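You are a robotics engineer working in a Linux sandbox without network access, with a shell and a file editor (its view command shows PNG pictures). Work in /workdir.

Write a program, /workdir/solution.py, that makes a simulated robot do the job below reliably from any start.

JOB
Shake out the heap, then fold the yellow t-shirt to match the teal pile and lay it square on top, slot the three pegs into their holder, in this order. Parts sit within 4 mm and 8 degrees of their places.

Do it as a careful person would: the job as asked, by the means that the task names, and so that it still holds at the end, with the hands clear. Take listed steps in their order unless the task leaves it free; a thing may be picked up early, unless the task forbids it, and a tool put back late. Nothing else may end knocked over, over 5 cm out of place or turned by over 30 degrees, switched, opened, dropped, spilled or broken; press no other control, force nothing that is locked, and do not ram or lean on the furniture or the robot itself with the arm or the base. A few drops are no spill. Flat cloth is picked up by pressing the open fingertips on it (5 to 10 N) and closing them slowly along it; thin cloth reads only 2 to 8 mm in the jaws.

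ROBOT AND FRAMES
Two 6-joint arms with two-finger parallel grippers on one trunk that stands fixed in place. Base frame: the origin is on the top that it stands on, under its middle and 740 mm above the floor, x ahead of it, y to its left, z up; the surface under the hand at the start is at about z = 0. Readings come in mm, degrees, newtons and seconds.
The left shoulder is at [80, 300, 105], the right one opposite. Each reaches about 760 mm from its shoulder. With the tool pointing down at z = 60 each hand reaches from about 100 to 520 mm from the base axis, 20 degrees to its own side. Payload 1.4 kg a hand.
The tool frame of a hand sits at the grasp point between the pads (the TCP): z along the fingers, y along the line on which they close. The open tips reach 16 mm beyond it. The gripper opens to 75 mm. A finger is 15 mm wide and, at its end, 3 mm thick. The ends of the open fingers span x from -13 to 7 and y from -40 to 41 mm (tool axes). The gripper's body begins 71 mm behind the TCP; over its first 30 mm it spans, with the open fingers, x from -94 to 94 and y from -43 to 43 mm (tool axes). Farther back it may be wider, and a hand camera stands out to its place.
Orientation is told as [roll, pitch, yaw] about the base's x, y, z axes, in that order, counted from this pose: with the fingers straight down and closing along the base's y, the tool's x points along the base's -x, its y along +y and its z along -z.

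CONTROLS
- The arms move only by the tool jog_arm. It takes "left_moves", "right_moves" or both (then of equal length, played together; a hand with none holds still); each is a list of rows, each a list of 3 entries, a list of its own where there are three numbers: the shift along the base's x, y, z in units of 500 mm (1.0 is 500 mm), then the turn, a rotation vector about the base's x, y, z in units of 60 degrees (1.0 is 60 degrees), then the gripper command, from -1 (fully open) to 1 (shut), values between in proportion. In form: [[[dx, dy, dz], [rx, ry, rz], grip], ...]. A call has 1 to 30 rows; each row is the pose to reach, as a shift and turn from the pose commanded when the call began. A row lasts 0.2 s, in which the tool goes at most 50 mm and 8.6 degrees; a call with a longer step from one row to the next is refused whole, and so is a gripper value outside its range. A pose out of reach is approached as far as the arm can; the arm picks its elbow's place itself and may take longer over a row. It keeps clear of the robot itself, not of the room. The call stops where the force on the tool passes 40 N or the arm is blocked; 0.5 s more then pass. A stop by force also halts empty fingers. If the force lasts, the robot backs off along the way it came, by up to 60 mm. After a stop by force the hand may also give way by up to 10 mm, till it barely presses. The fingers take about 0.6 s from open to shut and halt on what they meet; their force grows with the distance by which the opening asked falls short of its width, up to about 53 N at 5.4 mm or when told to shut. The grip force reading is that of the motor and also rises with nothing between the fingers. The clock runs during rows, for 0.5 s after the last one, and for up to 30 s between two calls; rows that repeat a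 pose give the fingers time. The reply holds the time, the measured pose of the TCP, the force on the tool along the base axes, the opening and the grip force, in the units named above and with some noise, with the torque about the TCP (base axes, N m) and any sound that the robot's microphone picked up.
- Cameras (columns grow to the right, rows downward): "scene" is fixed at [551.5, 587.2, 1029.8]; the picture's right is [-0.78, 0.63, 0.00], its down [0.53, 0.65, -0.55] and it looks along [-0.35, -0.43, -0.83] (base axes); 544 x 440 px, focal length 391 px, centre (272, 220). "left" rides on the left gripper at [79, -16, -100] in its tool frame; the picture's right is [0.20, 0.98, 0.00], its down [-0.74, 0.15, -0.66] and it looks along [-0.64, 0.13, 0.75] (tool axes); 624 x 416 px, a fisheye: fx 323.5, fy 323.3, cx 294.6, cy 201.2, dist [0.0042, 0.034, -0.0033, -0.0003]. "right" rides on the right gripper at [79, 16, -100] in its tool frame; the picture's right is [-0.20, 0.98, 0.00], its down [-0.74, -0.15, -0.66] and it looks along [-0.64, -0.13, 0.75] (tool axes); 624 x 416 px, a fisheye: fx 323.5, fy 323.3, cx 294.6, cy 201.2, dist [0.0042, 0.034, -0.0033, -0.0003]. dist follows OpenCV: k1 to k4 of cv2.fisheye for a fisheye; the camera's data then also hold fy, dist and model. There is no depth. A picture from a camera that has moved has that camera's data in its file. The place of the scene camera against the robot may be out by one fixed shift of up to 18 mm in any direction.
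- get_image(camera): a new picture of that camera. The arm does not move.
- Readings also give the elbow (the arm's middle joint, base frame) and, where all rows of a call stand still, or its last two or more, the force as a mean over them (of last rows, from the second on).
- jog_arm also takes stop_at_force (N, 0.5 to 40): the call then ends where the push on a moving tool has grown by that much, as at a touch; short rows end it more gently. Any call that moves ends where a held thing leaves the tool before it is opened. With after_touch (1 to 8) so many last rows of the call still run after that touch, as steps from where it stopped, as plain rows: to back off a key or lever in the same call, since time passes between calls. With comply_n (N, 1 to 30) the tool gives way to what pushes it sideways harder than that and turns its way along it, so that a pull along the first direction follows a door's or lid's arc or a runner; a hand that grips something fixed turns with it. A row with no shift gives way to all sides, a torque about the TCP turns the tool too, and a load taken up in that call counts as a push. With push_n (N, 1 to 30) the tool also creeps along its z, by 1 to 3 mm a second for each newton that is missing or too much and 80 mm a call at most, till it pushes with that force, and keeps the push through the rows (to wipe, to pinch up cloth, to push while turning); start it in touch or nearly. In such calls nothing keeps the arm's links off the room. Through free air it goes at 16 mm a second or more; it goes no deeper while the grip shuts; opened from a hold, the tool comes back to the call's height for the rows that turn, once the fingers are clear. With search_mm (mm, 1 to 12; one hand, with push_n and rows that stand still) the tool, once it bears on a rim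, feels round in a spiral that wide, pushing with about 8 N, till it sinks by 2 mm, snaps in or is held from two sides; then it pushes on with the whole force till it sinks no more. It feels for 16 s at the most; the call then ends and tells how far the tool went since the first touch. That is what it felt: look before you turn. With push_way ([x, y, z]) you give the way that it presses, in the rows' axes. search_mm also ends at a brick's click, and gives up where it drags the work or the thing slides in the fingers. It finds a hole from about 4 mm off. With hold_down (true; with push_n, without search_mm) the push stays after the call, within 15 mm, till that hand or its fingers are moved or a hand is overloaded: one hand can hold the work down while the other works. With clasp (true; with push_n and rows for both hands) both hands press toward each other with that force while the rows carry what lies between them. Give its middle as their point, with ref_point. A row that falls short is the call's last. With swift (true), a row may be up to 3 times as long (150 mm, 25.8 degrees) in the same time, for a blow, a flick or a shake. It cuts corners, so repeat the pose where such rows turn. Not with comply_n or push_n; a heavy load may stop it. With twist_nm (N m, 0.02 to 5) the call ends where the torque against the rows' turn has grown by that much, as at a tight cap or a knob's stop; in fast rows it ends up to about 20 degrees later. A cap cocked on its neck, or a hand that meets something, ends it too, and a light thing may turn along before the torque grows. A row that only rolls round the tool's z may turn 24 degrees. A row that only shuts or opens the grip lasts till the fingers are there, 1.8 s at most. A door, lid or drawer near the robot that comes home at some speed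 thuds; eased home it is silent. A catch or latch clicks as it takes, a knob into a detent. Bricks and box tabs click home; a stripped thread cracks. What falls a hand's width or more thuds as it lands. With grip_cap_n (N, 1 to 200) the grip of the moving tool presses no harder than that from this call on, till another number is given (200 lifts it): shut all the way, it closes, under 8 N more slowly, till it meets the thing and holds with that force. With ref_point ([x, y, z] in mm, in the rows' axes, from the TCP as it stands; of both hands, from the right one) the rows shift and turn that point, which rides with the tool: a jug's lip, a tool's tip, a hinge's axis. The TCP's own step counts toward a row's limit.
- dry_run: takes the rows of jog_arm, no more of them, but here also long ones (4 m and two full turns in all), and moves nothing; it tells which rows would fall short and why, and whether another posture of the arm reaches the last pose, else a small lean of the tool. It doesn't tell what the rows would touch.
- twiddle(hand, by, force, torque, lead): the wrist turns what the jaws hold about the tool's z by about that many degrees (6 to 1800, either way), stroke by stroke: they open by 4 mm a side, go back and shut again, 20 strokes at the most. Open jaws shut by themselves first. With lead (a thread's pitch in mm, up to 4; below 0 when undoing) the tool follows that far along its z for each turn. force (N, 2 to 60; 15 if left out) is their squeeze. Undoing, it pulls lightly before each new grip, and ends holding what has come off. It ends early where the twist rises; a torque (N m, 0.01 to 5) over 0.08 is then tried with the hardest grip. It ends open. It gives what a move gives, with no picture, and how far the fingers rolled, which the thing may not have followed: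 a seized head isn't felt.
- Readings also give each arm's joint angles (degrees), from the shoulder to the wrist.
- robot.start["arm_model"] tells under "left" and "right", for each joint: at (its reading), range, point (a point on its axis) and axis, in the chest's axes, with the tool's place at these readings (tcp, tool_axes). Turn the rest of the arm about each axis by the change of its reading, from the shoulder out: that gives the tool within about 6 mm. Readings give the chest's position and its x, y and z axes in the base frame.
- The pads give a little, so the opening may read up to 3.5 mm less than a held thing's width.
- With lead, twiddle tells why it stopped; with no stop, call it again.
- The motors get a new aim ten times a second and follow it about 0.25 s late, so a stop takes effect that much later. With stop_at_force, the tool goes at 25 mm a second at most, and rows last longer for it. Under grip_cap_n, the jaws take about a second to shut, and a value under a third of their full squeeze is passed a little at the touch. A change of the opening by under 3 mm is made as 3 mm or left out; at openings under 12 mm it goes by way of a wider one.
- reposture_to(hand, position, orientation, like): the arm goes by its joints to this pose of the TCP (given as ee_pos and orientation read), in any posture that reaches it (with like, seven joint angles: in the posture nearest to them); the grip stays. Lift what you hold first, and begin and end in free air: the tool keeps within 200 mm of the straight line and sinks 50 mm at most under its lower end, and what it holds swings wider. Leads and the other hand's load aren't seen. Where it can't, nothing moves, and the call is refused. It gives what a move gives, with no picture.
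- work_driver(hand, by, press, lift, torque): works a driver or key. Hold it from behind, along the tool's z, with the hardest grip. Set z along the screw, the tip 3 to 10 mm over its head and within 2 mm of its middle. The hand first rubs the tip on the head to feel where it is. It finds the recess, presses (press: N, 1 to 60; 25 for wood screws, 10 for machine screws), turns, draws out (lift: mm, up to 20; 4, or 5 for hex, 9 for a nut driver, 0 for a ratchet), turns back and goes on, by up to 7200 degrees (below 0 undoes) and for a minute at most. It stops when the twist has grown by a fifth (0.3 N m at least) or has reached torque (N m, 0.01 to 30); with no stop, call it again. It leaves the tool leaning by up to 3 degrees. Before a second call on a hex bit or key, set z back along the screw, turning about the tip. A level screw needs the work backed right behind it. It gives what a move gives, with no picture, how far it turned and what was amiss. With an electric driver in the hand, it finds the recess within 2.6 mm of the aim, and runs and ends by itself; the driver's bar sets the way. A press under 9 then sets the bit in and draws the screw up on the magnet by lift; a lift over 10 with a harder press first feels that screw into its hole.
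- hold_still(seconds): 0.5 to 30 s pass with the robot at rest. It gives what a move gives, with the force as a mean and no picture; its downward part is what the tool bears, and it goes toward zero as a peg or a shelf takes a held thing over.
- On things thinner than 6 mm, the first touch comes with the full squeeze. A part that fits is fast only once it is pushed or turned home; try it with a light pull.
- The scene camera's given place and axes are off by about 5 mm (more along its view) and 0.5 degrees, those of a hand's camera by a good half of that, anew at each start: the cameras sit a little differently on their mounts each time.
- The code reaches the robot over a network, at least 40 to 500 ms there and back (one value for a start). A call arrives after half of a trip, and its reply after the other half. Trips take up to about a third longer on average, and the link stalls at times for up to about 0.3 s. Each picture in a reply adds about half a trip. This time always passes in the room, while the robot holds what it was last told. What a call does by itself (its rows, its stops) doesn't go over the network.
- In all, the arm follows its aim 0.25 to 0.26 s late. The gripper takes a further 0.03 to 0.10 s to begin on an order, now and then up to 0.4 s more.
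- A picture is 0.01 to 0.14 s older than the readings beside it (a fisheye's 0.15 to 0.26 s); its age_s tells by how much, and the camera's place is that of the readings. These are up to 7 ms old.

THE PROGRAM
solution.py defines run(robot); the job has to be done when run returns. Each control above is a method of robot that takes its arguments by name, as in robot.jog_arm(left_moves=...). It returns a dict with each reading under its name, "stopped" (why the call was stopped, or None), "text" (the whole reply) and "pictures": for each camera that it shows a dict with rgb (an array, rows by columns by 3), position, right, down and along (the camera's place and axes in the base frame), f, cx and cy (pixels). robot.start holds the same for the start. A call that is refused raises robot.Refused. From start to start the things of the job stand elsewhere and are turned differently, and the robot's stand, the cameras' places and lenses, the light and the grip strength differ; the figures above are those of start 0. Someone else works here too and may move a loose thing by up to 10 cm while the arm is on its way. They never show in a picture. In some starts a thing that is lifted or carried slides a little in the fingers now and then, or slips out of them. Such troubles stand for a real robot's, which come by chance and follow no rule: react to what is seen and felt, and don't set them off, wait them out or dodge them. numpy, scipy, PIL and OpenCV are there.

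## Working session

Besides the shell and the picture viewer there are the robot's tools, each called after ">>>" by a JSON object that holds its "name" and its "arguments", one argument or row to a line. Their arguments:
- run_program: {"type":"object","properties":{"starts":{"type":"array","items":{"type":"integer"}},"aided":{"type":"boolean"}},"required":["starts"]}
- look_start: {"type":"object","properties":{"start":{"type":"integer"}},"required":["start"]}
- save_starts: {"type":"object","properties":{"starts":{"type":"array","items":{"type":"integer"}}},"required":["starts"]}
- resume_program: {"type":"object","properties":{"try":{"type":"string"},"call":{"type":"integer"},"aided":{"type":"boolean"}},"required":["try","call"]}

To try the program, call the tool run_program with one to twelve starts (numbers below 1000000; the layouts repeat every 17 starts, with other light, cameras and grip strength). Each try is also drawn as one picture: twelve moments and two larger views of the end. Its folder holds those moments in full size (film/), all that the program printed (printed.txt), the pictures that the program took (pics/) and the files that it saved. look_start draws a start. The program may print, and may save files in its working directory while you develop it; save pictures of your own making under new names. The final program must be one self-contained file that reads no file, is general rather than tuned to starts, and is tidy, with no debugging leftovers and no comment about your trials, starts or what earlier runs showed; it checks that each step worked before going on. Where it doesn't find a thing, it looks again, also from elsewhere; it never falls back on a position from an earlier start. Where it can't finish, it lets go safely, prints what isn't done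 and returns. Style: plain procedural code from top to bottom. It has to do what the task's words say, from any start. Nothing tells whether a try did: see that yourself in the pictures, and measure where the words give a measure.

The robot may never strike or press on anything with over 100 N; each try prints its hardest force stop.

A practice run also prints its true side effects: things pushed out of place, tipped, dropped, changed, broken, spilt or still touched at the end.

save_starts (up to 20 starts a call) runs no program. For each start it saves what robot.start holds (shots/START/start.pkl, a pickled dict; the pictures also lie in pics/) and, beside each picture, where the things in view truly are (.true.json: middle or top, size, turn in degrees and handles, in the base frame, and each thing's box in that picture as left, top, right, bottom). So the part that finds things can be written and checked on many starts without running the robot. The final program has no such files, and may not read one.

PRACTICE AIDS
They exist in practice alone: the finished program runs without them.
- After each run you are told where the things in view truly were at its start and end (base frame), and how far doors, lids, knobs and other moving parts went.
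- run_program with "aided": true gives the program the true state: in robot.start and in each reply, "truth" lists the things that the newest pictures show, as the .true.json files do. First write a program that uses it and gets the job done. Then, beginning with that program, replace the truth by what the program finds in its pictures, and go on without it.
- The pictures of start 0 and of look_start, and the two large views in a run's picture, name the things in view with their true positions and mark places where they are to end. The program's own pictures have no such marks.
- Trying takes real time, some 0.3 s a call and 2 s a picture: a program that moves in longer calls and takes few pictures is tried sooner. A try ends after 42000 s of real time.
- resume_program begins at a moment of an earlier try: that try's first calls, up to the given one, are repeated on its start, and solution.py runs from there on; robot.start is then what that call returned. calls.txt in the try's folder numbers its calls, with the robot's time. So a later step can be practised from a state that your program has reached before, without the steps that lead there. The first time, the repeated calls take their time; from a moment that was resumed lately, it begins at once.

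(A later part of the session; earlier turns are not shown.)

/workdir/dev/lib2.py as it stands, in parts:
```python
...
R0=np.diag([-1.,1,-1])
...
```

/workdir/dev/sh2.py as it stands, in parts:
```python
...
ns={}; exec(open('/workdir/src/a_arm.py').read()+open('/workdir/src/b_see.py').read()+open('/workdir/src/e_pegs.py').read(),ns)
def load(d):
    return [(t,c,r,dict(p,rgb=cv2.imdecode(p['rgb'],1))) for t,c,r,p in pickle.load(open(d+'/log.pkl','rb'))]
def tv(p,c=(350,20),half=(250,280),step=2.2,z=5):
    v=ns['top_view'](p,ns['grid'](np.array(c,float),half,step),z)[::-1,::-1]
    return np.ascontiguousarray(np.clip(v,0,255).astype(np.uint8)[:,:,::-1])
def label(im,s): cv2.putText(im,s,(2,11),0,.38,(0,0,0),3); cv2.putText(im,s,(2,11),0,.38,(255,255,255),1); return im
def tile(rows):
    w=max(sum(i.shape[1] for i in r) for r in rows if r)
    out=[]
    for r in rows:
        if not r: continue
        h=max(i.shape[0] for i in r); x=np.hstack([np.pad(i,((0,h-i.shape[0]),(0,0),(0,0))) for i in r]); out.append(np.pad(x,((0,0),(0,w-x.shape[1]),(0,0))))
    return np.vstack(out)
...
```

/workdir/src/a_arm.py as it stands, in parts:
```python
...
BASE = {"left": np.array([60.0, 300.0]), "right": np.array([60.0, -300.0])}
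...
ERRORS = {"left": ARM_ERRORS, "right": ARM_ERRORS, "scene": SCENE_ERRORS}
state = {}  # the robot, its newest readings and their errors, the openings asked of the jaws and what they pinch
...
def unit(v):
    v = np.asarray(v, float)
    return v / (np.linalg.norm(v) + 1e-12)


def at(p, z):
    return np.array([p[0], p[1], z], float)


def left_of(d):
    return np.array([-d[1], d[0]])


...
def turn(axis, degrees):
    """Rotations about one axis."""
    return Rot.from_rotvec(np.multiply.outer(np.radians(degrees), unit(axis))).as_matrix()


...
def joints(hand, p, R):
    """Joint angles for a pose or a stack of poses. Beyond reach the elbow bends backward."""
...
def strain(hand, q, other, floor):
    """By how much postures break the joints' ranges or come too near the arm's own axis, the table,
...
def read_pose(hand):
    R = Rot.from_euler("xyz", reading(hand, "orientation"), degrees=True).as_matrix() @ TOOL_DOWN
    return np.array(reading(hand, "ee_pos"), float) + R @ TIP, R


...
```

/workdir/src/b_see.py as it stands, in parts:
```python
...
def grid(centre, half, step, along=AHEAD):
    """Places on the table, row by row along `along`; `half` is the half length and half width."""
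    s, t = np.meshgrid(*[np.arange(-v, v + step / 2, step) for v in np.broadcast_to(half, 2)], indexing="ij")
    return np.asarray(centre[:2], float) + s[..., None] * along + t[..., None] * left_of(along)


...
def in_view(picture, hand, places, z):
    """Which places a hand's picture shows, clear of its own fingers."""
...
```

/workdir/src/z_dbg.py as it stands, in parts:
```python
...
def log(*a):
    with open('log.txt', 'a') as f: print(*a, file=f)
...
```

```bash
cd /workdir; python dev/flare.py runs/031_start{8,13,15,16,18,25,30,32,33}; for s in 8 13 15 16 18 25 30 32 33; do echo == $s; grep -h "STACK\| packet\|stack {\|  sides\|  half\|pile hand\|peeking\|MISS" runs/031_start$s/log.txt | cut -c1-200; done; grep -h "pile scene" runs/031*/log.txt | head -24
```

```text
031_start8   table W 167/172 L 208/186 top 38 | pile W 161/214 farL[111,79] farR[106,-82] nearL[-79,100] nearR[-79,-114] top 89
031_start13  table W 176/174 L 192/193 top 43 | pile W 172/201 farL[84,92] farR[92,-79] nearL[-100,,91] nearR[-88,-110] top 90
031_start15  table W 165/173 L 201/196 top 40 | pile W 166/181 farL[86,95] farR[105,-70] nearL[-102,,89] nearR[-88,-92] top 84
031_start16  table W 175/176 L 205/195 top 44 | pile W 171/184 farL[77,90] farR[104,-78] nearL[-116,,62] nearR[-88,-119] top 89
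031_start18  table W 157/160 L 221/218 top 49 | pile W 154/163 farL[88,87] farR[110,-65] nearL[-130,,60] nearR[-107,-101] top 92
031_start25  table W 166/159 L 211/188 top 45 | pile W 175/234 farL[65,89] farR[39,-84] nearL[-77,108] nearR[-60,-126] top 100
031_start30  table W 154/167 L 219/217 top 43 | pile W 155/172 farL[83,73] farR[106,-80] nearL[-102,,74] nearR[-95,-98] top 94
031_start32  table W 164/147 L 204/195 top 52 | pile W 172/183 farL[53,95] farR[69,-77] nearL[-105,,81] nearR[-84,-100] top 101
031_start33  table W 170/166 L 202/194 top 37 | pile W 170/176 farL[69,84] farR[81,-86] nearL[-101,,80] nearR[-101,-96] top 93
== 8
  pile hand [ 282. -467.] 4.7 213.0 176.0
MISS ['left']
  half aside -2.0 span 94.0 length 448.0 line 216.0
  packet [237.  10.] -0.0 214.0 188.0 fill 0.9
  pile hand [ 292. -470.] 7.3 216.0 185.0
  peeking left -1.0
  peeking right 0.0
  stack {'left': (array([297.,  73.]), array([ 348., -402.]), 7.6), 'right': (array([298., -42.]), array([ 364., -519.]), 5.8)} span 115.0 hang 168 aside 7.0
  sides [(-118, 98), (-120, 98), (-114, 102), (-109, 101), (-93, 99), (-94, 93), (-94, 89)]
  STACK near/far -110.0 113.0 right/left -120.0 102.0 turn 3.0 222.0 220.0 fill 0.84
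  sides [(-118, 98), (-114, 99), (-106, 102), (-103, 101), (-92, 99), (-93, 93), (-93, 90)]
  STACK near/far -111.0 113.0 right/left -119.0 102.0 turn 4.0 222.0 218.0 fill 0.82
== 13
  pile hand [ 288. -500.] -0.0 206.0 174.0
MISS ['right']
  half aside -4.0 span 120.0 length 442.0 line 213.0
  packet [257. -11.] 5.0 204.0 190.0 fill 0.92
  pile hand [ 266. -505.] -0.0 218.0 184.0
  peeking left -1.0
  peeking right -1.0
  stack {'left': (array([313.,  53.]), array([ 331., -443.]), 5.8), 'right': (array([315., -69.]), array([ 323., -569.]), 4.8)} span 123.0 hang 159 aside 1.0
  sides [(-102, 102), (-98, 100), (-94, 98), (-100, 94), (-94, 88), (-90, 90), (-90, 90)]
  STACK near/far -117.0 99.0 right/left -102.0 102.0 turn 0.0 216.0 204.0 fill 0.87
== 15
  pile hand [ 291. -496.] -1.2 215.0 178.0
MISS ['right']
  half aside -7.0 span 106.0 length 444.0 line 217.0
  packet [235.  -1.] -1.2 204.0 180.0 fill 0.94
  pile hand [ 294. -492.] -0.0 214.0 178.0
  peeking left 3.0
  peeking right 2.0
  stack {'left': (array([273.,  61.]), array([ 334., -426.]), 5.5), 'right': (array([273., -51.]), array([ 337., -542.]), 8.8)} span 112.0 hang 140 aside 0.0
  sides [(-94, 86), (-102, 86), (-100, 84), (-96, 88), (-88, 90), (-82, 94), (-74, 92)]
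  STACK near/far -113.0 109.0 right/left -102.0 94.0 turn 3.0 218.0 190.0 fill 0.87
== 16
  pile hand [ 272. -465.] 2.3 207.0 168.0
  half aside -6.0 span 127.0 length 447.0 line 216.0
  packet [243.  -7.] -1.1 228.0 200.0 fill 0.85
  pile hand [ 269. -449.] 9.0 219.0 178.0
  peeking left 1.0
  peeking right 2.0
  stack {'left': (array([288.,  58.]), array([ 306., -377.]), 8.4), 'right': (array([289., -64.]), array([ 329., -500.]), 4.9)} span 122.0 hang 160 aside 4.0
  sides [(-79, 90), (-110, 95), (-116, 92), (-98, 88), (-91, 92), (-92, 93), (-93, 86)]
  STACK near/far -117.0 107.0 right/left -117.0 95.0 turn 3.0 221.0 211.0 fill 0.81
  sides [(-83, 93), (-115, 95), (-113, 95), (-95, 90), (-92, 92), (-92, 93), (-93, 88)]
  STACK near/far -115.0 112.0 right/left -115.0 96.0 turn -2.0 226.0 212.0 fill 0.83
== 18
  pile hand [ 272. -516.] 2.2 214.0 170.0
MISS ['right']
  half aside -8.0 span 99.0 length 446.0 line 215.0
  packet [211.  -2.] -5.2 233.0 168.0 fill 0.94
  pile hand [ 284. -487.] 7.8 216.0 179.0
  peeking left 3.0
  peeking right 3.0
  stack {'left': (array([259.,  51.]), array([ 322., -422.]), 4.8), 'right': (array([248., -51.]), array([ 335., -527.]), 6.1)} span 103.0 hang 159 aside 2.0
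  sides [(-97, 79), (-97, 90), (-97, 81), (-90, 86), (-82, 86), (-74, 88), (-70, 88)]
  STACK near/far -126.0 107.0 right/left -97.0 90.0 turn 9.0 225.0 190.0 fill 0.85
== 25
  pile hand [ 300. -474.] 4.3 209.0 181.0
MISS ['left', 'right']
  half aside -13.0 span 93.0 length 446.0 line 217.0
  packet [231.  -1.] 1.6 211.0 175.0 fill 0.92
  pile hand [ 291. -471.] 6.1 217.0 190.0
  peeking left 3.0
  peeking right -2.0
  stack {'left': (array([252.,  54.]), array([ 311., -408.]), 8.1), 'right': (array([247., -57.]), array([ 314., -523.]), 8.3)} span 111.0 hang 124 aside -2.0
  sides [(-111, 108), (-123, 103), (-109, 101), (-94, 99), (-90, 99), (-48, 101), (0, 0)]
  STACK near/far -107.0 75.0 right/left -123.0 108.0 turn -3.0 180.0 230.0 fill 0.73
  sides [(-101, 104), (-106, 109), (-105, 92), (-88, 100), (-74, 100), (-52, 106), (0, 98)]
  STACK near/far -104.0 80.0 right/left -106.0 110.0 turn -1.0 183.0 215.0 fill 0.73
== 30
  pile hand [ 278. -496.] -0.0 216.0 174.0
  half aside -8.0 span 111.0 length 448.0 line 221.0
  packet [211. -24.] 2.6 225.0 186.0 fill 0.9
  pile hand [ 270. -503.] -0.0 218.0 178.0
  peeking left 6.0
  peeking right -1.0
  stack {'left': (array([237.,  36.]), array([ 302., -442.]), 8.2), 'right': (array([233., -78.]), array([ 294., -560.]), 9.0)} span 115.0 hang 137 aside 1.0
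  sides [(-103, 79), (-101, 89), (-91, 89), (-97, 77), (-95, 81), (-95, 83), (-97, 77)]
  STACK near/far -116.0 110.0 right/left -103.0 89.0 turn 2.0 226.0 191.0 fill 0.82
== 32
  pile hand [ 292. -486.] 0.0 204.0 176.0
MISS ['right']
MISS ['right']
  half aside -6.0 span 98.0 length 440.0 line 212.0
  packet [251.  -5.] -0.0 212.0 184.0 fill 0.9
  pile hand [ 292. -496.] -0.0 214.0 176.0
  peeking left -2.0
  peeking right 1.0
  stack {'left': (array([250.,  61.]), array([ 295., -430.]), 7.6), 'right': (array([239., -59.]), array([ 284., -555.]), 5.0)} span 121.0 hang 99 aside 4.0
  sides [(-103, 87), (-107, 87), (-101, 91), (-95, 95), (-89, 97), (-83, 97), (0, 0)]
  STACK near/far -112.0 76.0 right/left -107.0 97.0 turn 6.0 187.0 195.0 fill 0.89
  sides [(-104, 86), (-106, 86), (-100, 90), (-96, 94), (-92, 96), (-84, 96), (0, 0)]
  STACK near/far -114.0 74.0 right/left -106.0 96.0 turn 5.0 188.0 193.0 fill 0.89
== 33
  pile hand [ 268. -445.] 6.9 213.0 177.0
  half aside -6.0 span 108.0 length 440.0 line 214.0
  packet [228.  -6.] -1.0 208.0 177.0 fill 0.96
  pile hand [ 269. -452.] 8.3 216.0 178.0
  peeking left 1.0
  peeking right 2.0
  stack {'left': (array([234.,  53.]), array([ 269., -390.]), 8.5), 'right': (array([223., -59.]), array([ 277., -506.]), 4.4)} span 113.0 hang 105 aside 2.0
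  sides [(-106, 87), (-101, 83), (-96, 78), (-94, 85), (-89, 87), (-86, 87), (-71, 41)]
  STACK near/far -116.0 81.0 right/left -106.0 87.0 turn 1.0 197.0 193.0 fill 0.87
  sides [(-105, 88), (-93, 86), (-93, 79), (-92, 86), (-88, 87), (-84, 88), (-71, 54)]
  STACK near/far -118.0 81.0 right/left -105.0 88.0 turn 1.0 198.0 193.0 fill 0.87
  pile scene [ 286. -512.] [ 1. -0.] 208.0 176.0
  pile scene [ 282.83 -499.  ] [1.   0.01] 206.2 172.2
  pile scene [ 287. -501.] [ 1. -0.] 206.0 174.0
  pile scene [ 269. -501.] [ 1. -0.] 206.0 174.0
  pile scene [ 290.7  -497.16] [ 1.   -0.02] 215.49 177.5
  pile scene [ 293. -497.] [ 1. -0.] 214.0 174.0
  pile scene [ 273.24 -464.31] [1.   0.04] 206.65 168.0
  pile scene [ 290.2  -452.43] [1.   0.04] 200.58 164.0
  pile scene [ 270.86 -515.76] [1.   0.04] 213.8 170.46
  pile scene [ 292.1  -497.75] [1.   0.04] 208.73 166.48
  pile scene [ 278.03 -469.44] [1.   0.06] 219.2 178.28
  pile scene [ 279.68 -474.3 ] [1.   0.05] 216.61 176.37
  pile scene [ 299.96 -474.08] [1.   0.07] 209.01 181.34
  pile scene [ 283.69 -476.93] [1.  0.1] 206.17 179.31
  pile scene [ 278. -497.] [ 1. -0.] 216.0 174.0
  pile scene [ 270.82 -498.32] [ 1.   -0.06] 217.55 170.74
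  pile scene [ 292. -486.] [1. 0.] 204.0 176.0
  pile scene [ 291. -502.] [ 1. -0.] 202.0 176.0
  pile scene [ 269.18 -445.4 ] [0.99 0.12] 212.77 176.7
  pile scene [ 267.3  -453.86] [0.99 0.12] 212.68 176.67
  pile scene [ 274.09 -448.58] [1.   0.06] 221.15 173.35
  pile scene [ 269.06 -471.82] [1.   0.04] 220.29 171.03
  pile scene [ 282.07 -466.4 ] [1.   0.08] 213.17 176.47
  pile scene [ 280.47 -476.14] [1.   0.09] 213.48 176.0
```

```bash
cd /workdir; cat > dev/pile.py <<'E'
import sys; sys.path.insert(0,'/workdir/dev')
from sh2 import *
rows=[];row=[]
for d in sys.argv[2:]:
    L=load(d)
    T=[k for e in L[:1] for k in (e[2].get('truth') or []) if 'teal' in k['name']]
    print(d[5:],[(k['name'],k['centre'],k['yaw'],k.get('size')) for k in T], [l.strip() for l in open(d+'/log.txt') if 'pile hand' in l][-1])
    pile=max(T,key=lambda k:k['centre'][2])
    for e in [e for e in L if re.search('see_pile.sharpened',e[0])][-2:]:
        ctr=np.array(pile['centre'][:2],float); st=1.15
        im=tv(e[3],ctr,(150,150),st,45)
        px=lambda P:np.int32(np.round((150-(np.array(P)[...,:2]-ctr))/st))[...,::-1].copy()
        u=ns['heading'](pile['yaw']-90); v=ns['left_of'](u)
        cv2.polylines(im,[px([ctr+u*a*114.5+v*b*94.5 for a,b in((1,1),(1,-1),(-1,-1),(-1,1))])],True,(255,0,0),1)
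        row.append(label(im,d.split('start')[-1]))
rows=[row[i:i+6] for i in range(0,len(row),6)]
cv2.imwrite(sys.argv[1],tile(rows),[1,90])
E
python dev/pile.py /tmp/p.jpg runs/031_start{8,13,15,16,18,25,30,32,33}
```

```text
031_start8 [('folded teal t-shirt', [284.0, -476.0, 39.0], 95.0, [189.0, 229.0, 21.0]), ('folded teal t-shirt', [283.0, -482.0, 18.0], 92.0, [189.0, 229.0, 21.0])] pile hand [ 292. -470.] 7.3 216.0 185.0
031_start13 [('folded teal t-shirt', [279.0, -495.0, 39.0], 89.0, [189.0, 229.0, 21.0]), ('folded teal t-shirt', [280.0, -497.0, 18.0], 87.0, [189.0, 229.0, 21.0])] pile hand [ 266. -505.] -0.0 218.0 184.0
031_start15 [('folded teal t-shirt', [290.0, -496.0, 39.0], 89.0, [189.0, 229.0, 21.0]), ('folded teal t-shirt', [291.0, -498.0, 18.0], 87.0, [189.0, 229.0, 21.0])] pile hand [ 294. -492.] -0.0 214.0 178.0
031_start16 [('folded teal t-shirt', [274.0, -451.0, 39.0], 97.0, [189.0, 229.0, 21.0]), ('folded teal t-shirt', [274.0, -458.0, 18.0], 95.0, [189.0, 229.0, 21.0])] pile hand [ 269. -449.] 9.0 219.0 178.0
031_start18 [('folded teal t-shirt', [275.0, -494.0, 39.0], 96.0, [189.0, 229.0, 21.0]), ('folded teal t-shirt', [274.0, -501.0, 18.0], 93.0, [189.0, 229.0, 21.0])] pile hand [ 284. -487.] 7.8 216.0 179.0
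031_start25 [] pile hand [ 291. -471.] 6.1 217.0 190.0Traceback (most recent call last):
  File "/workdir/dev/pile.py", line 8, in <module>
    pile=max(T,key=lambda k:k['centre'][2])
ValueError: max() iterable argument is empty
```

View /tmp/p.jpg

```text
The path /tmp/p.jpg does not exist. Please provide a valid path.
```

```bash
cd /workdir; sed -i "s/for e in L\[:1\] for k/for e in L for k/; s/    print(d\[5:\].*/    T=T[-2:]/" dev/pile.py; python dev/pile.py /tmp/p.jpg runs/031_start{8,13,15,16,18,25,30,32,33}
```

```text
(no output)
```

View /tmp/p.jpg

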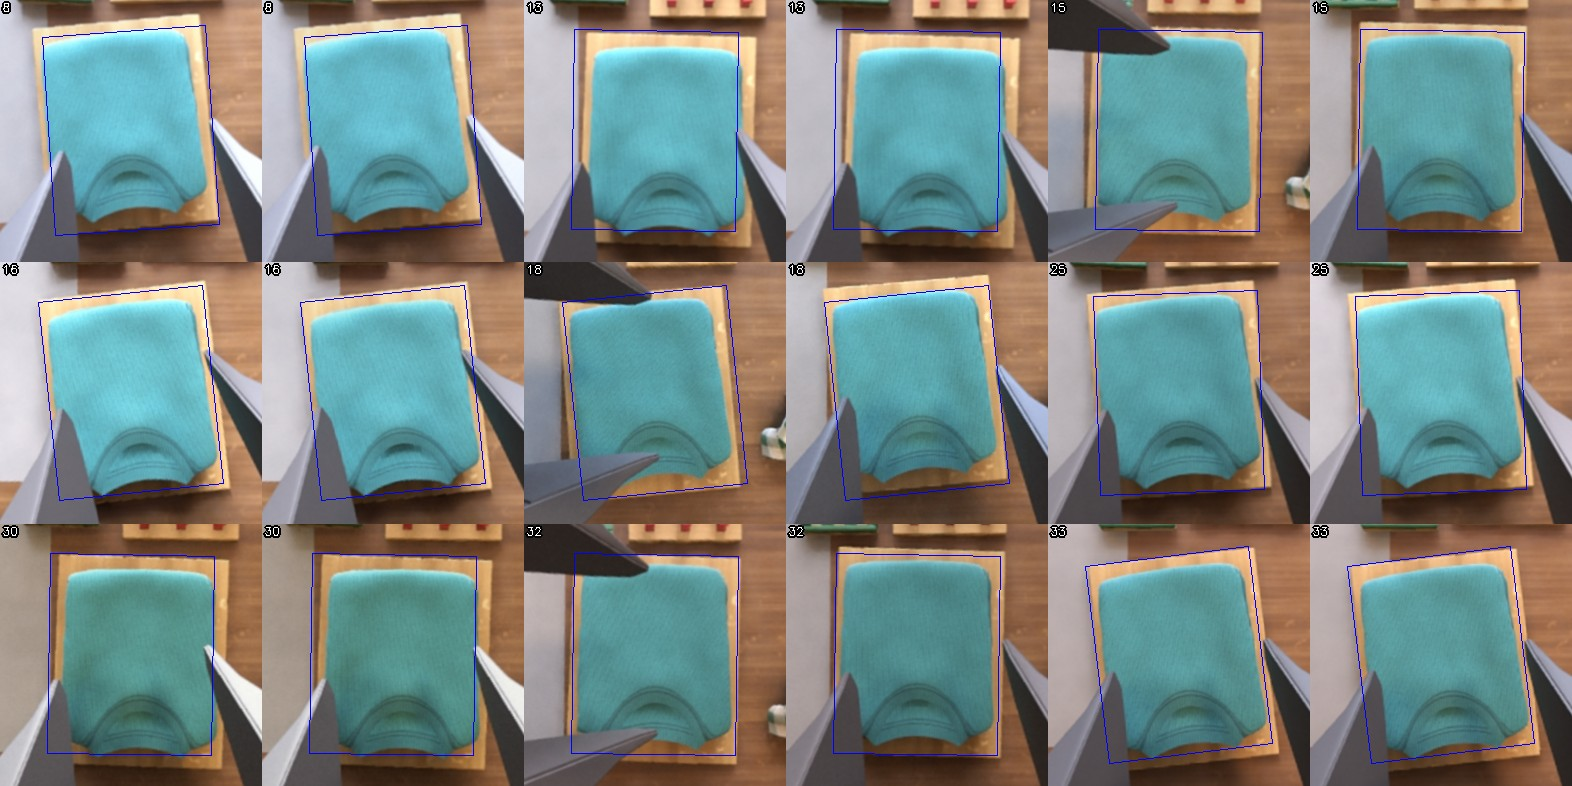

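```bash
cd /workdir; cat dev/ed.py; cat src/fake.py | head -120; cat > dev/view.py <<'E'
import sys; sys.path.insert(0,'/workdir/dev')
from sh2 import *
import pickle
g=ns; state=g['state']; globals().update({k:v for k,v in ns.items() if not k.startswith('__')})
st=pickle.load(open('/workdir/shots/0/start.pkl','rb'))
state.update(readings=st,errors={n:u for n,(u,_) in ERRORS.items()})
pic=st['pictures']['right']; p0,R0=read_pose('right')
ax={k:R0.T@np.array(pic[k]) for k in('right','down','along')}; mount=R0.T@(np.array(pic['position'])-p0)
def test(target,height,up,roll):
    hand='right'; sight=unit(ax['along']-up*ax['down']); out=unit(target[:2]-BASE[hand]); options=[]
    for back, aside in product(range(-80, 400, 40), (0, -60, 60)):
        eye = target + at(left_of(out) * aside - out * back, height)
        R = turn(target - eye, np.arange(0, 360, 10)) @ Rot.align_vectors([unit(target - eye)], [sight])[0].as_matrix()
        p = eye - R @ mount
        q = joints(hand, p, R)
        cost = np.hypot(back, aside) + 0.3 * abs(q[:, 5] - roll) + 10 * strain(hand, q, None, 60)
        options.append((cost.min(), p[cost.argmin()], R[cost.argmin()],back,aside,q[cost.argmin()]))
    c,p,R,back,aside,q=min(options,key=lambda o:o[0])
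    P=dict(pic,position=p+R@mount,**{k:R@v for k,v in ax.items()})
    g['pose']=lambda h:(p,R)
    places=grid(target,(130,120),4); v=in_view(P,hand,places,target[2])
    print(target,height,up,roll,'cost %.0f'%c,back,aside,q.round(),'down',(R@ax['down']).round(1),'seen %.3f'%v.mean())
for t in ((285,-495,60),(285,-520,60),(280,-450,60),(280,-360,60),(280,-320,60),(235,0,16),(240,40,16)):
    for h,up in ((330,.15),(400,.27),(440,.3),(480,.3)):
        test(np.array(t,float),h,up,0)
E
python dev/view.py
```

```text
import re
A,B,C,D,P=['/workdir/src/%s.py'%n for n in ('a_arm','b_see','c_cloth','d_shirt','e_pegs')]
def sub(f,a,b,cnt=1):
    s=open(f).read(); assert s.count(a)>=1,(f,a); open(f,'w').write(s.replace(a,b) if cnt==0 else s.replace(a,b,cnt))
def redef(f,name,new):
    s=open(f).read(); m=re.search(r'^def %s\(.*?(?=^\n\n\S|\Z)'%name,s,re.S|re.M); assert m,name
    open(f,'w').write(s[:m.start()]+new.lstrip('\n')+s[m.end()+(2 if not new else 0):])
import pickle, json, numpy as np, sys, os, cv2, time
from scipy.spatial.transform import Rotation as Rot
sys.path.insert(0,'/workdir/dev'); import cam
class Refused(Exception): pass
def sym(pts,x0,y0): return np.array([(x0+s,y0+t) for t,s in pts]+[(x0+s,y0-t) for t,s in pts[::-1]],float)
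FLAT=[(160,0),(160,262),(205,258),(242,338),(135,395),(55,428),(0,410)]
def rect(c,yaw,l,w):
    u=np.array([np.cos(np.radians(yaw)),np.sin(np.radians(yaw))]); v=np.array([-u[1],u[0]])
    return np.array([np.array(c[:2])+u*a*l/2+v*b*w/2 for a,b in((1,1),(1,-1),(-1,-1),(-1,1))])
class Fake:
    Refused=Refused
    def __init__(s,i,ns):
        s.ns=ns; s.start=pickle.load(open(f'/workdir/shots/{i}/start.pkl','rb'))
        s.T=s.start['truth']=json.load(open(f'/workdir/shots/{i}/pics/000_scene.true.json'))['things']
        s.r=dict(s.start); s.r['text']=''; s.bad=[]; s.stage='heap'; s.drag=np.zeros(2); s.hook(); s.shut=False; s.gap=[]
        t=[t for t in s.T if 'teal' in t['name']][0]; s.pile=np.array(t['centre'][:2]); s.yaw=t['yaw']-90
        s.mount={}
        for h in('left','right'):
            p,R=s.pose(h); c=s.start['pictures'][h]; s.mount[h]={k:R.T@(np.array(c[k])-(p if k=='position' else 0)) for k in('position','right','down','along')}
        dice=np.random.default_rng(i); s.err={k:u+dice.normal(size=len(u))*sd for k,(u,sd) in ns['ERRORS'].items()}
    def pose(s,h): return np.array(s.r[h+'_ee_pos']),Rot.from_euler('xyz',s.r[h+'_orientation'],degrees=True).as_matrix()@np.diag([-1.,1,-1])
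    def shirt(s):
        V=s.ns['V']; sk=s.ns['state'].get('skew',0); y=8*sk; k=s.stage
        if k=='heap': return np.array([t for t in s.T if 'yellow' in t['name']][0]['corners'])[:,:2]+s.drag,0,2
        if k=='s1': return sym([(158,0),(158,250),(200,240),(245,315)],240,y),0,2
        if k=='cross': return sym(FLAT,0,0)@np.array([[0,1],[-1,0]])+[310,24],0,2
        y=0; hx=V.get('hemx',160); P=sym(FLAT,0,0); T=lambda P: P@s.ns['turn'](s.ns['UP'],sk)[:2,:2].T+s.ns['lane'](0)
        if k=='flat':
            if not hasattr(s,'spread'): P[:,1]=np.clip(P[:,1],-205,205)
            return T(P),0,2
        sg=1 if V.get('order',['left'])[0]=='left' else -1; P[:,1]=y+sg*np.minimum(sg*(P[:,1]-y),94)
        if k=='f1': return T(P),0,3
        P[:,1]=np.clip(P[:,1],y-94,y+94)
        if k=='f2': return T(P),0,3
        if k=='half': return T(rect((80,0),0,220,178)),0,5
        return rect(s.pile,s.yaw,226,188),52,0
    def hook(s):
        import inspect
        def wrap(name,after):
            f=s.ns[name]
            def g(*a,**k):
                r=f(*a,**k); after([x.function for x in inspect.stack(0)]); return r
            s.ns[name]=g
        def lg(names):
            if 'take' in names: return
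            if 'take_heap' in names: s.drag=s.drag+s.ns['pose'](list(s.ns['state']['grip'])[-1])[0][:2]-list(s.ns['state']['grip'].values())[-1]['p']
            for n,k in dict(shake_and_lay='s1',lay_crosswise='cross',lay_in_lane='flat',fold_side='f2' if s.stage=='f1' else 'f1',fold_in_half='half',stack='on',draw_out='s1').items():
                if n in names: s.stage=k
        wrap('let_go',lg)
        s.ns['slot_pegs']=lambda:None; s.ns['neckline']=lambda *a: (3 if s.stage in('half','on') else 0 if s.stage!='s1' or s.ns['V']['A'] else 3,None)
    def jog_arm(s,swift=False,**kw):
        r=dict(s.r); n=0; TIP=s.ns['TIP']; tr={}
        for h in('left','right'):
            v=kw.get(h+'_moves'); p0,R0=s.pose(h); tr[h]=[(p0+R0@TIP,R0)]*30
            if not v: continue
            assert 1<=len(v)<=30 and n in(0,len(v)); n=len(v); pl,Rl=p0,R0
            for j,(d,w,g) in enumerate(v):
                p=p0+np.array(d)*500; R=Rot.from_rotvec(np.array(w)*60,degrees=True).as_matrix()@R0
                k=3 if swift else 1
                assert np.linalg.norm(p-pl)<=50*k and np.degrees(Rot.from_matrix(R@Rl.T).magnitude())<=8.6*k,(h,p,pl,np.degrees(Rot.from_matrix(R@Rl.T).magnitude()))
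                q=s.ns['joints'](h,p+R@TIP,R)
                if (q<[-148,-88,24,-88,-88,-118]).any() or (q>[173,118,175,88,88,118]).any() or min(q[2]-127,q[2]+.35*q[3]-150)>0: s.bad.append((r['time_s'],h,p.round().tolist(),q.round().tolist()))
                if h=='right' and kw.get('push_n') and g<0 and (s.stage in('half','on')) and 'push_board' in [x.function for x in __import__('inspect').stack(0)]:
                    d=(p[:2]-s.pile)[1]
                    if abs(d)<114: s.pile=s.pile+[0,d-np.sign(d)*114]
                pl,Rl=p,R; tr[h][j]=(p+R@TIP,R)
            r[h+'_ee_pos']=p.round(2).tolist(); r[h+'_orientation']=Rot.from_matrix(R@np.diag([-1.,1,-1])).as_euler('xyz',degrees=True).round(2).tolist()
            r[h+'_grip_width']=max(4.9 if s.stage=='half' else 3.9,(1-g)*37.5)
        B=[s.ns['balls'](h,np.array([s.ns['joints'](h,*a) for a in tr[h][:n]])) for h in('left','right')]; RAD=s.ns['RADII']
        g=s.ns['gap'](*B).min(); pole=min((np.linalg.norm(b[...,:2],axis=-1)-RAD).min() for b in B); low=min((b[:,:-1,2]-RAD[:-1]).min() for b in B)
        if g<28 or pole<48 or low<2: s.gap.append((r['time_s'],round(g),round(pole),round(low)))
        shut=min(r['left_grip_width'],r['right_grip_width'])<4
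        s.shut=shut
        r['time_s']=round(r['time_s']+n*.2+.7,1); s.r=r
        return r
    def get_image(s,camera):
        c={k:(np.array(v) if isinstance(v,list) else v) for k,v in s.start['pictures'][camera].items()}
        if camera!='scene':
            p,R=s.pose(camera)
            for k,v in s.mount[camera].items(): c[k]=R@v+(p if k=='position' else 0)
        n=s.ns; read=dict(c); eye=np.array(c['position'],float); eff=np.eye(6)
        if camera!='scene': eff=np.vstack([n['twists'](camera,p+R@n['TIP'],R,eye),np.kron(np.eye(2),R.T)])
        tw=s.err[camera]@eff; c=dict(c,position=eye+tw[:3],**{k:n['turn_by'](tw[3:])@c[k] for k in('right','down','along')})
        im=np.zeros_like(c['rgb']); im[:]=(150,105,70); P,z,lay=s.shirt()
        def draw(P,z,col):
            Q=np.concatenate([np.linspace(a,b,30) for a,b in zip(P,np.roll(P,-1,0))])
            cv2.fillPoly(im,[np.clip(cam.project(c,np.c_[Q,np.full(len(Q),z)]),-2e3,2e3).astype(np.int32)],col)
        if z==0:
            for k in(2,6,12,18,24)[:lay]: draw(P,k,(235,190,60))
        for k in(8,20,30,40,50): draw(rect(s.pile,s.yaw,225,185),k,(70,160,165))
        t=[t for t in s.T if 'holder' in t['name']][0]; draw(rect(t['centre'],t['yaw'],94,100),16,(70,130,90))
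        if z: draw(P,z+10,(235,190,60))
        c=dict(read,rgb=im); s.r=dict(s.r,time_s=round(s.r['time_s']+.4,1))
        return {'pictures':{camera:c},'truth':s.T}
    def report(s):
        n=s.ns; tool=n['tool']; out=[]
        uses=[((490,220,3),tool(0)),((490,-20,12),tool(0,(10,-10))),((180,-140,3),tool(0)),((550,75,3),tool(-35,(20,-15))),((165,75,20),tool(-145,(15,-15))),((320,70,3),tool(0,(0,-35))),((345,-420,66),tool(10,(25,-70)))]
        for h in('left','right'):
            for p,R in uses:
                p=np.array(p,float)
                if h=='right':
                    M=np.diag([1,-1,1]); p=M@p; R=M@R@M
                    if p[1]>400: p,R=np.array([370,-560,66.]),tool(-90)
                out.append((s.err[h]-n['state']['errors'][h])[:7]@n['twists'](h,p,R,p)[:,:3])
        print('calibration errors',' '.join(str(o.round().astype(int)) for o in out)); s.out=np.array(out)
    def hold_still(s,seconds): return s.r
if __name__=='__main__':
    import warnings; warnings.simplefilter('ignore')
    os.makedirs('/tmp/fk',exist_ok=True); os.chdir('/tmp/fk'); os.system('rm -f *.jpg')
    for i in sys.argv[1:]:
        ns={}; exec(compile(open('/workdir/solution.py').read(),'/workdir/solution.py','exec'),ns); t=time.time()
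        open('log.txt','w'); f=Fake(int(i),ns); ns['V']['A']=int(i)%17 in (0,2,3,5,6,7,9,10,11,14); ns['run'](f); f.report(); print('END',i,f.r['time_s'],'cpu %.0f'%(time.time()-t),'bad',list({b[0]:b for b in f.bad}.values())[:12],'gap',f.gap,flush=True); os.system('grep -E "SETBACK|STOP" log.txt|head -3')
[ 285. -495.   60.] 330 0.15 0 cost 43 0 0 [-68. -11.  94.  84.  30. 102.] down [-1.  -0.   0.1] seen 0.827
[ 285. -495.   60.] 400 0.27 0 cost 1048 120 60 [-58. -38.  93.  89.  16. 122.] down [-1.   0.2  0.1] seen 0.932
[ 285. -495.   60.] 440 0.3 0 cost 3275 120 60 [-55. -30.  75. 101.  13. 126.] down [-1.   0.3  0.1] seen 0.963
[ 285. -495.   60.] 480 0.3 0 cost 7102 160 60 [-52. -30.  61. 109.  11. 135.] down [-0.9  0.3  0. ] seen 0.976
[ 285. -520.   60.] 330 0.15 0 cost 34 0 0 [-68. -12.  96.  79.  28. 113.] down [-1.   0.1  0.1] seen 0.824
[ 285. -520.   60.] 400 0.27 0 cost 518 160 60 [-71. -43.  96.  89.  24. 114.] down [-1.   0.3  0. ] seen 0.946
[ 285. -520.   60.] 440 0.3 0 cost 2610 120 60 [-57. -27.  74.  99.  13. 126.] down [-0.9  0.3  0.1] seen 0.966
[ 285. -520.   60.] 480 0.3 0 cost 5581 160 60 [-53. -28.  62. 106.   9. 136.] down [-0.9  0.4  0. ] seen 0.976
[ 280. -450.   60.] 330 0.15 0 cost 56 0 0 [-64. -20. 101.  85.  29. 106.] down [-1.  -0.   0.1] seen 0.827
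[ 280. -450.   60.] 400 0.27 0 cost 1839 120 60 [-61. -43.  93.  96.  21. 117.] down [-1.   0.2  0.1] seen 0.930
[ 280. -450.   60.] 440 0.3 0 cost 5275 120 60 [-55. -35.  75. 106.  16. 124.] down [-1.   0.2  0.1] seen 0.960
[ 280. -450.   60.] 480 0.3 0 cost 12154 80 0 [-63. -19.  52. 118.  18. 136.] down [-0.9  0.5  0.1] seen 0.969
[ 280. -360.   60.] 330 0.15 0 cost 146 40 60 [-39. -39. 109.  85.  22. 107.] down [-0.9 -0.4  0.2] seen 0.863
[ 280. -360.   60.] 400 0.27 0 cost 4122 40 60 [-30. -30.  81. 103.  12. 123.] down [-0.9 -0.2  0.2] seen 0.943
[ 280. -360.   60.] 440 0.3 0 cost 10143 40 0 [-49. -24.  67. 115.  19. 128.] down [-1.   0.1  0.2] seen 0.945
[ 280. -360.   60.] 480 0.3 0 cost 17122 80 60 [-27. -19.  45. 124.  10. 132.] down [-1.  -0.1  0.2] seen 0.986
[ 280. -320.   60.] 330 0.15 0 cost 192 40 0 [-48. -46. 115.  86.  32. 116.] down [-1.  -0.2  0. ] seen 0.837
[ 280. -320.   60.] 400 0.27 0 cost 4861 40 60 [-24. -30.  81. 105.  14. 118.] down [-0.9 -0.4  0.3] seen 0.952
[ 280. -320.   60.] 440 0.3 0 cost 9531 40 0 [-34. -27.  68. 114.  16. 137.] down [-1.  -0.   0.2] seen 0.950
[ 280. -320.   60.] 480 0.3 0 cost 18188 80 60 [-19. -20.  44. 125.  10. 132.] down [-0.9 -0.3  0.2] seen 0.994
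[235.   0.  16.] 330 0.15 0 cost 29 0 0 [36.  2. 92. 76. 31. 95.] down [ 0.4 -0.9  0.1] seen 0.850
[235.   0.  16.] 400 0.27 0 cost 113 80 0 [ 31. -21.  97.  80.  28. 110.] down [ 0.  -1.   0.1] seen 0.907
[235.   0.  16.] 440 0.3 0 cost 427 120 0 [ 27. -28.  92.  88.  28. 116.] down [-0.1 -1.   0. ] seen 0.937
[235.   0.  16.] 480 0.3 0 cost 1925 120 60 [ 48. -22.  73.  96.  13. 125.] down [-0.  -1.   0.1] seen 0.977
[240.  40.  16.] 330 0.15 0 cost 27 0 0 [41. 15. 77. 82. 32. 89.] down [ 0.5 -0.8  0.1] seen 0.863
[240.  40.  16.] 400 0.27 0 cost 74 40 0 [ 41.  -3.  80.  83.  24. 113.] down [ 0.2 -1.   0.2] seen 0.924
[240.  40.  16.] 440 0.3 0 cost 202 120 0 [ 33. -19.  87.  85.  28. 112.] down [ 0.1 -1.   0.1] seen 0.953
[240.  40.  16.] 480 0.3 0 cost 890 160 0 [ 30. -25.  82.  91.  29. 120.] down [-0.1 -1.  -0. ] seen 0.963
```

```bash
cd /workdir; python - <<'E'
s=open('dev/view.py').read()
s=s.replace("def test(target,height,up,roll):","state['readings']=dict(st,right_grip_width=12)\ndef test(target,height,up,roll,sd):").replace("unit(ax['along']-up*ax['down'])","unit(ax['along']-up*ax['down']+sd*ax['right'])").replace("print(target,height,up,roll,","print(target,height,up,sd,")
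s=s[:s.index("for t in ((285")]+'''for t in ((285,-495,60),(285,-520,60),(280,-450,60),(280,-360,60),(280,-320,60),(235,0,16),(240,40,16)):
    for h,up,sd in ((330,.15,.55),(330,.15,-.55),(330,.2,.45),(330,.2,-.45)):
        test(np.array(t,float),h,up,0,sd)
'''
open('dev/view.py','w').write(s)
E
python dev/view.py
```

```text
[ 285. -495.   60.] 330 0.15 0.55 cost 25 0 0 [-14.   5.  81.  77. -39. -83.] down [0.4 0.9 0.1] seen 0.904
[ 285. -495.   60.] 330 0.15 -0.55 cost 20 0 0 [-68.   5.  79.  75.  38.  65.] down [-0.9 -0.5  0.1] seen 0.904
[ 285. -495.   60.] 330 0.2 0.45 cost 26 0 0 [-13.   2.  82.  79. -34. -88.] down [0.3 0.9 0.2] seen 0.867
[ 285. -495.   60.] 330 0.2 -0.45 cost 21 0 0 [-69.   2.  80.  78.  32.  70.] down [-0.9 -0.4  0.2] seen 0.885
[ 285. -520.   60.] 330 0.15 0.55 cost 23 0 0 [-19.  13.  71.  83. -40. -77.] down [0.6 0.8 0.1] seen 0.899
[ 285. -520.   60.] 330 0.15 -0.55 cost 19 0 0 [-70.  11.  72.  78.  38.  63.] down [-0.9 -0.5  0.1] seen 0.904
[ 285. -520.   60.] 330 0.2 0.45 cost 28 0 0 [-18.   2.  82.  76. -32. -94.] down [0.3 0.9 0.2] seen 0.867
[ 285. -520.   60.] 330 0.2 -0.45 cost 21 0 0 [-70.   8.  74.  79.  33.  68.] down [-0.9 -0.4  0.2] seen 0.885
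[ 280. -450.   60.] 330 0.15 0.55 cost 25 0 0 [ -4.  -3.  88.  77. -39. -83.] down [0.3 1.  0.1] seen 0.907
[ 280. -450.   60.] 330 0.15 -0.55 cost 17 0 0 [-64.   2.  82.  80.  39.  58.] down [-0.8 -0.6  0.1] seen 0.904
[ 280. -450.   60.] 330 0.2 0.45 cost 26 0 0 [ -3.  -6.  89.  80. -34. -88.] down [0.2 1.  0.2] seen 0.878
[ 280. -450.   60.] 330 0.2 -0.45 cost 19 0 0 [-65.  -1.  83.  82.  34.  63.] down [-0.8 -0.6  0.2] seen 0.886
[ 280. -360.   60.] 330 0.15 0.55 cost 23 0 0 [ 20.  -9.  94.  82. -40. -78.] down [-0.1  1.   0.1] seen 0.906
[ 280. -360.   60.] 330 0.15 -0.55 cost 18 0 0 [-51. -10.  93.  78.  39.  61.] down [-0.6 -0.8  0.1] seen 0.899
[ 280. -360.   60.] 330 0.2 0.45 cost 28 0 0 [ 23. -18.  99.  80. -33. -93.] down [-0.3  0.9  0.2] seen 0.891
[ 280. -360.   60.] 330 0.2 -0.45 cost 20 0 0 [-52. -12.  93.  82.  34.  66.] down [-0.7 -0.7  0.2] seen 0.889
[ 280. -320.   60.] 330 0.15 0.55 cost 23 0 0 [ 31. -10.  94.  83. -40. -76.] down [-0.2  1.   0.1] seen 0.913
[ 280. -320.   60.] 330 0.15 -0.55 cost 18 0 0 [-42. -11.  94.  80.  39.  60.] down [-0.5 -0.9  0.1] seen 0.897
[ 280. -320.   60.] 330 0.2 0.45 cost 27 0 0 [ 34. -19. 100.  81. -33. -91.] down [-0.5  0.9  0.2] seen 0.891
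[ 280. -320.   60.] 330 0.2 -0.45 cost 20 0 0 [-43. -13.  94.  83.  34.  65.] down [-0.6 -0.8  0.2] seen 0.893
[235.   0.  16.] 330 0.15 0.55 cost 23 0 0 [ 82.  20.  72.  75. -41. -75.] down [-0.9  0.4  0.1] seen 0.930
[235.   0.  16.] 330 0.15 -0.55 cost 15 0 0 [39. 27. 60. 83. 41. 49.] down [ 0.9 -0.5  0.1] seen 0.886
[235.   0.  16.] 330 0.2 0.45 cost 24 0 0 [ 83.  16.  75.  76. -35. -81.] down [-0.9  0.3  0.2] seen 0.876
[235.   0.  16.] 330 0.2 -0.45 cost 16 0 0 [38. 23. 64. 82. 36. 55.] down [ 0.8 -0.6  0.2] seen 0.860
[240.  40.  16.] 330 0.15 0.55 cost 23 0 0 [ 82.  31.  56.  81. -41. -75.] down [-0.9  0.4  0.1] seen 0.930
[240.  40.  16.] 330 0.15 -0.55 cost 19 0 0 [42. 25. 63. 71. 38. 64.] down [ 0.8 -0.6  0.1] seen 0.872
[240.  40.  16.] 330 0.2 0.45 cost 24 0 0 [ 83.  27.  60.  80. -35. -81.] down [-0.9  0.3  0.2] seen 0.876
[240.  40.  16.] 330 0.2 -0.45 cost 18 0 0 [42. 31. 52. 83. 35. 59.] down [ 0.8 -0.6  0.2] seen 0.860
```

```bash
cd /workdir; python - <<'E'
s=open('dev/view.py').read()
s=s[:s.index("for t in ((285")]+'''for t in ((285,-495,60),(285,-520,60),(280,-320,60),(235,0,16)):
    for h,up,sd in ((350,.12,.7),(350,.12,-.7),(350,.18,.7),(350,.18,-.7),(370,.18,.85),(370,.18,-.8),(400,.18,.7),(400,.18,-.7)):
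        test(np.array(t,float),h,up,0,sd)
'''
s=s.replace("(130,120),4","(125,115),4")
open('dev/view.py','w').write(s)
E
python dev/view.py
```

```text
[ 285. -495.   60.] 350 0.12 0.7 cost 23 0 0 [-15.  12.  68.  83. -45. -74.] down [0.6 0.8 0.1] seen 0.976
[ 285. -495.   60.] 350 0.12 -0.7 cost 17 0 0 [-66.  12.  66.  81.  43.  57.] down [-0.8 -0.6  0.1] seen 0.914
[ 285. -495.   60.] 350 0.18 0.7 cost 24 0 0 [-14.   8.  72.  79. -41. -79.] down [0.5 0.9 0.1] seen 0.975
[ 285. -495.   60.] 350 0.18 -0.7 cost 18 0 0 [-67.   8.  69.  78.  39.  61.] down [-0.8 -0.5  0.1] seen 0.915
[ 285. -495.   60.] 370 0.18 0.85 cost 24 0 0 [-14.   7.  68.  77. -42. -81.] down [0.5 0.9 0.1] seen 0.922
[ 285. -495.   60.] 370 0.18 -0.8 cost 20 0 0 [-68.   6.  67.  75.  38.  66.] down [-0.9 -0.5  0.1] seen 0.867
[ 285. -495.   60.] 400 0.18 0.7 cost 30 0 0 [-13.  -1.  70.  78. -32. -99.] down [0.2 1.  0.1] seen 1.000
[ 285. -495.   60.] 400 0.18 -0.7 cost 24 0 0 [-69.   0.  66.  77.  30.  80.] down [-1.  -0.2  0.1] seen 0.970
[ 285. -520.   60.] 350 0.12 0.7 cost 24 0 0 [-20.  13.  68.  79. -44. -79.] down [0.6 0.8 0.1] seen 0.976
[ 285. -520.   60.] 350 0.12 -0.7 cost 19 0 0 [-70.  10.  69.  74.  41.  65.] down [-0.9 -0.5  0.1] seen 0.920
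[ 285. -520.   60.] 350 0.18 0.7 cost 25 0 0 [-19.   9.  71.  76. -39. -84.] down [0.5 0.9 0.1] seen 0.975
[ 285. -520.   60.] 350 0.18 -0.7 cost 18 0 0 [-69.  14.  62.  80.  40.  59.] down [-0.8 -0.5  0.1] seen 0.915
[ 285. -520.   60.] 370 0.18 0.85 cost 23 0 0 [-20.  16.  56.  83. -44. -76.] down [0.6 0.8 0.1] seen 0.922
[ 285. -520.   60.] 370 0.18 -0.8 cost 19 0 0 [-70.  13.  60.  78.  39.  64.] down [-0.9 -0.5  0.1] seen 0.867
[ 285. -520.   60.] 400 0.18 0.7 cost 28 0 0 [-18.   7.  61.  81. -35. -94.] down [0.3 0.9 0.1] seen 1.000
[ 285. -520.   60.] 400 0.18 -0.7 cost 24 0 0 [-71.   6.  60.  79.  31.  79.] down [-1.  -0.2  0.1] seen 0.970
[ 280. -320.   60.] 350 0.12 0.7 cost 23 0 0 [ 31. -11.  91.  80. -44. -78.] down [-0.2  1.   0.1] seen 0.973
[ 280. -320.   60.] 350 0.12 -0.7 cost 16 0 0 [-39.  -5.  84.  83.  44.  52.] down [-0.4 -0.9  0.1] seen 0.895
[ 280. -320.   60.] 350 0.18 0.7 cost 25 0 0 [ 33. -14.  93.  78. -40. -83.] down [-0.3  0.9  0.1] seen 0.982
[ 280. -320.   60.] 350 0.18 -0.7 cost 17 0 0 [-41.  -8.  86.  81.  40.  57.] down [-0.5 -0.9  0.1] seen 0.908
[ 280. -320.   60.] 370 0.18 0.85 cost 23 0 0 [ 31.  -8.  83.  81. -44. -75.] down [-0.2  1.   0.1] seen 0.925
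[ 280. -320.   60.] 370 0.18 -0.8 cost 18 0 0 [-42. -10.  82.  79.  40.  61.] down [-0.5 -0.8  0.1] seen 0.852
[ 280. -320.   60.] 400 0.18 0.7 cost 31 0 0 [  35.  -20.   85.   81.  -31. -102.] down [-0.6  0.8  0.1] seen 0.994
[ 280. -320.   60.] 400 0.18 -0.7 cost 23 0 0 [-45. -14.  78.  83.  33.  75.] down [-0.7 -0.7  0.1] seen 0.943
[235.   0.  16.] 350 0.12 0.7 cost 23 0 0 [ 82.  19.  70.  72. -44. -77.] down [-0.9  0.4  0.1] seen 0.986
[235.   0.  16.] 350 0.12 -0.7 cost 15 0 0 [39. 26. 57. 80. 45. 51.] down [ 0.9 -0.5  0.1] seen 0.906
[235.   0.  16.] 350 0.18 0.7 cost 22 0 0 [ 81.  23.  63.  78. -43. -72.] down [-0.9  0.5  0.1] seen 0.979
[235.   0.  16.] 350 0.18 -0.7 cost 17 0 0 [38. 22. 63. 75. 41. 56.] down [ 0.8 -0.6  0.1] seen 0.910
[235.   0.  16.] 370 0.18 0.85 cost 22 0 0 [ 81.  22.  60.  75. -44. -74.] down [-0.9  0.5  0.1] seen 0.929
[235.   0.  16.] 370 0.18 -0.8 cost 18 0 0 [37. 19. 62. 71. 40. 60.] down [ 0.7 -0.7  0.1] seen 0.858
[235.   0.  16.] 400 0.18 0.7 cost 25 0 0 [ 83.  20.  55.  81. -40. -83.] down [-0.9  0.3  0.1] seen 1.000
[235.   0.  16.] 400 0.18 -0.7 cost 20 0 0 [37. 19. 54. 79. 37. 66.] down [ 0.7 -0.7  0.1] seen 0.939
```

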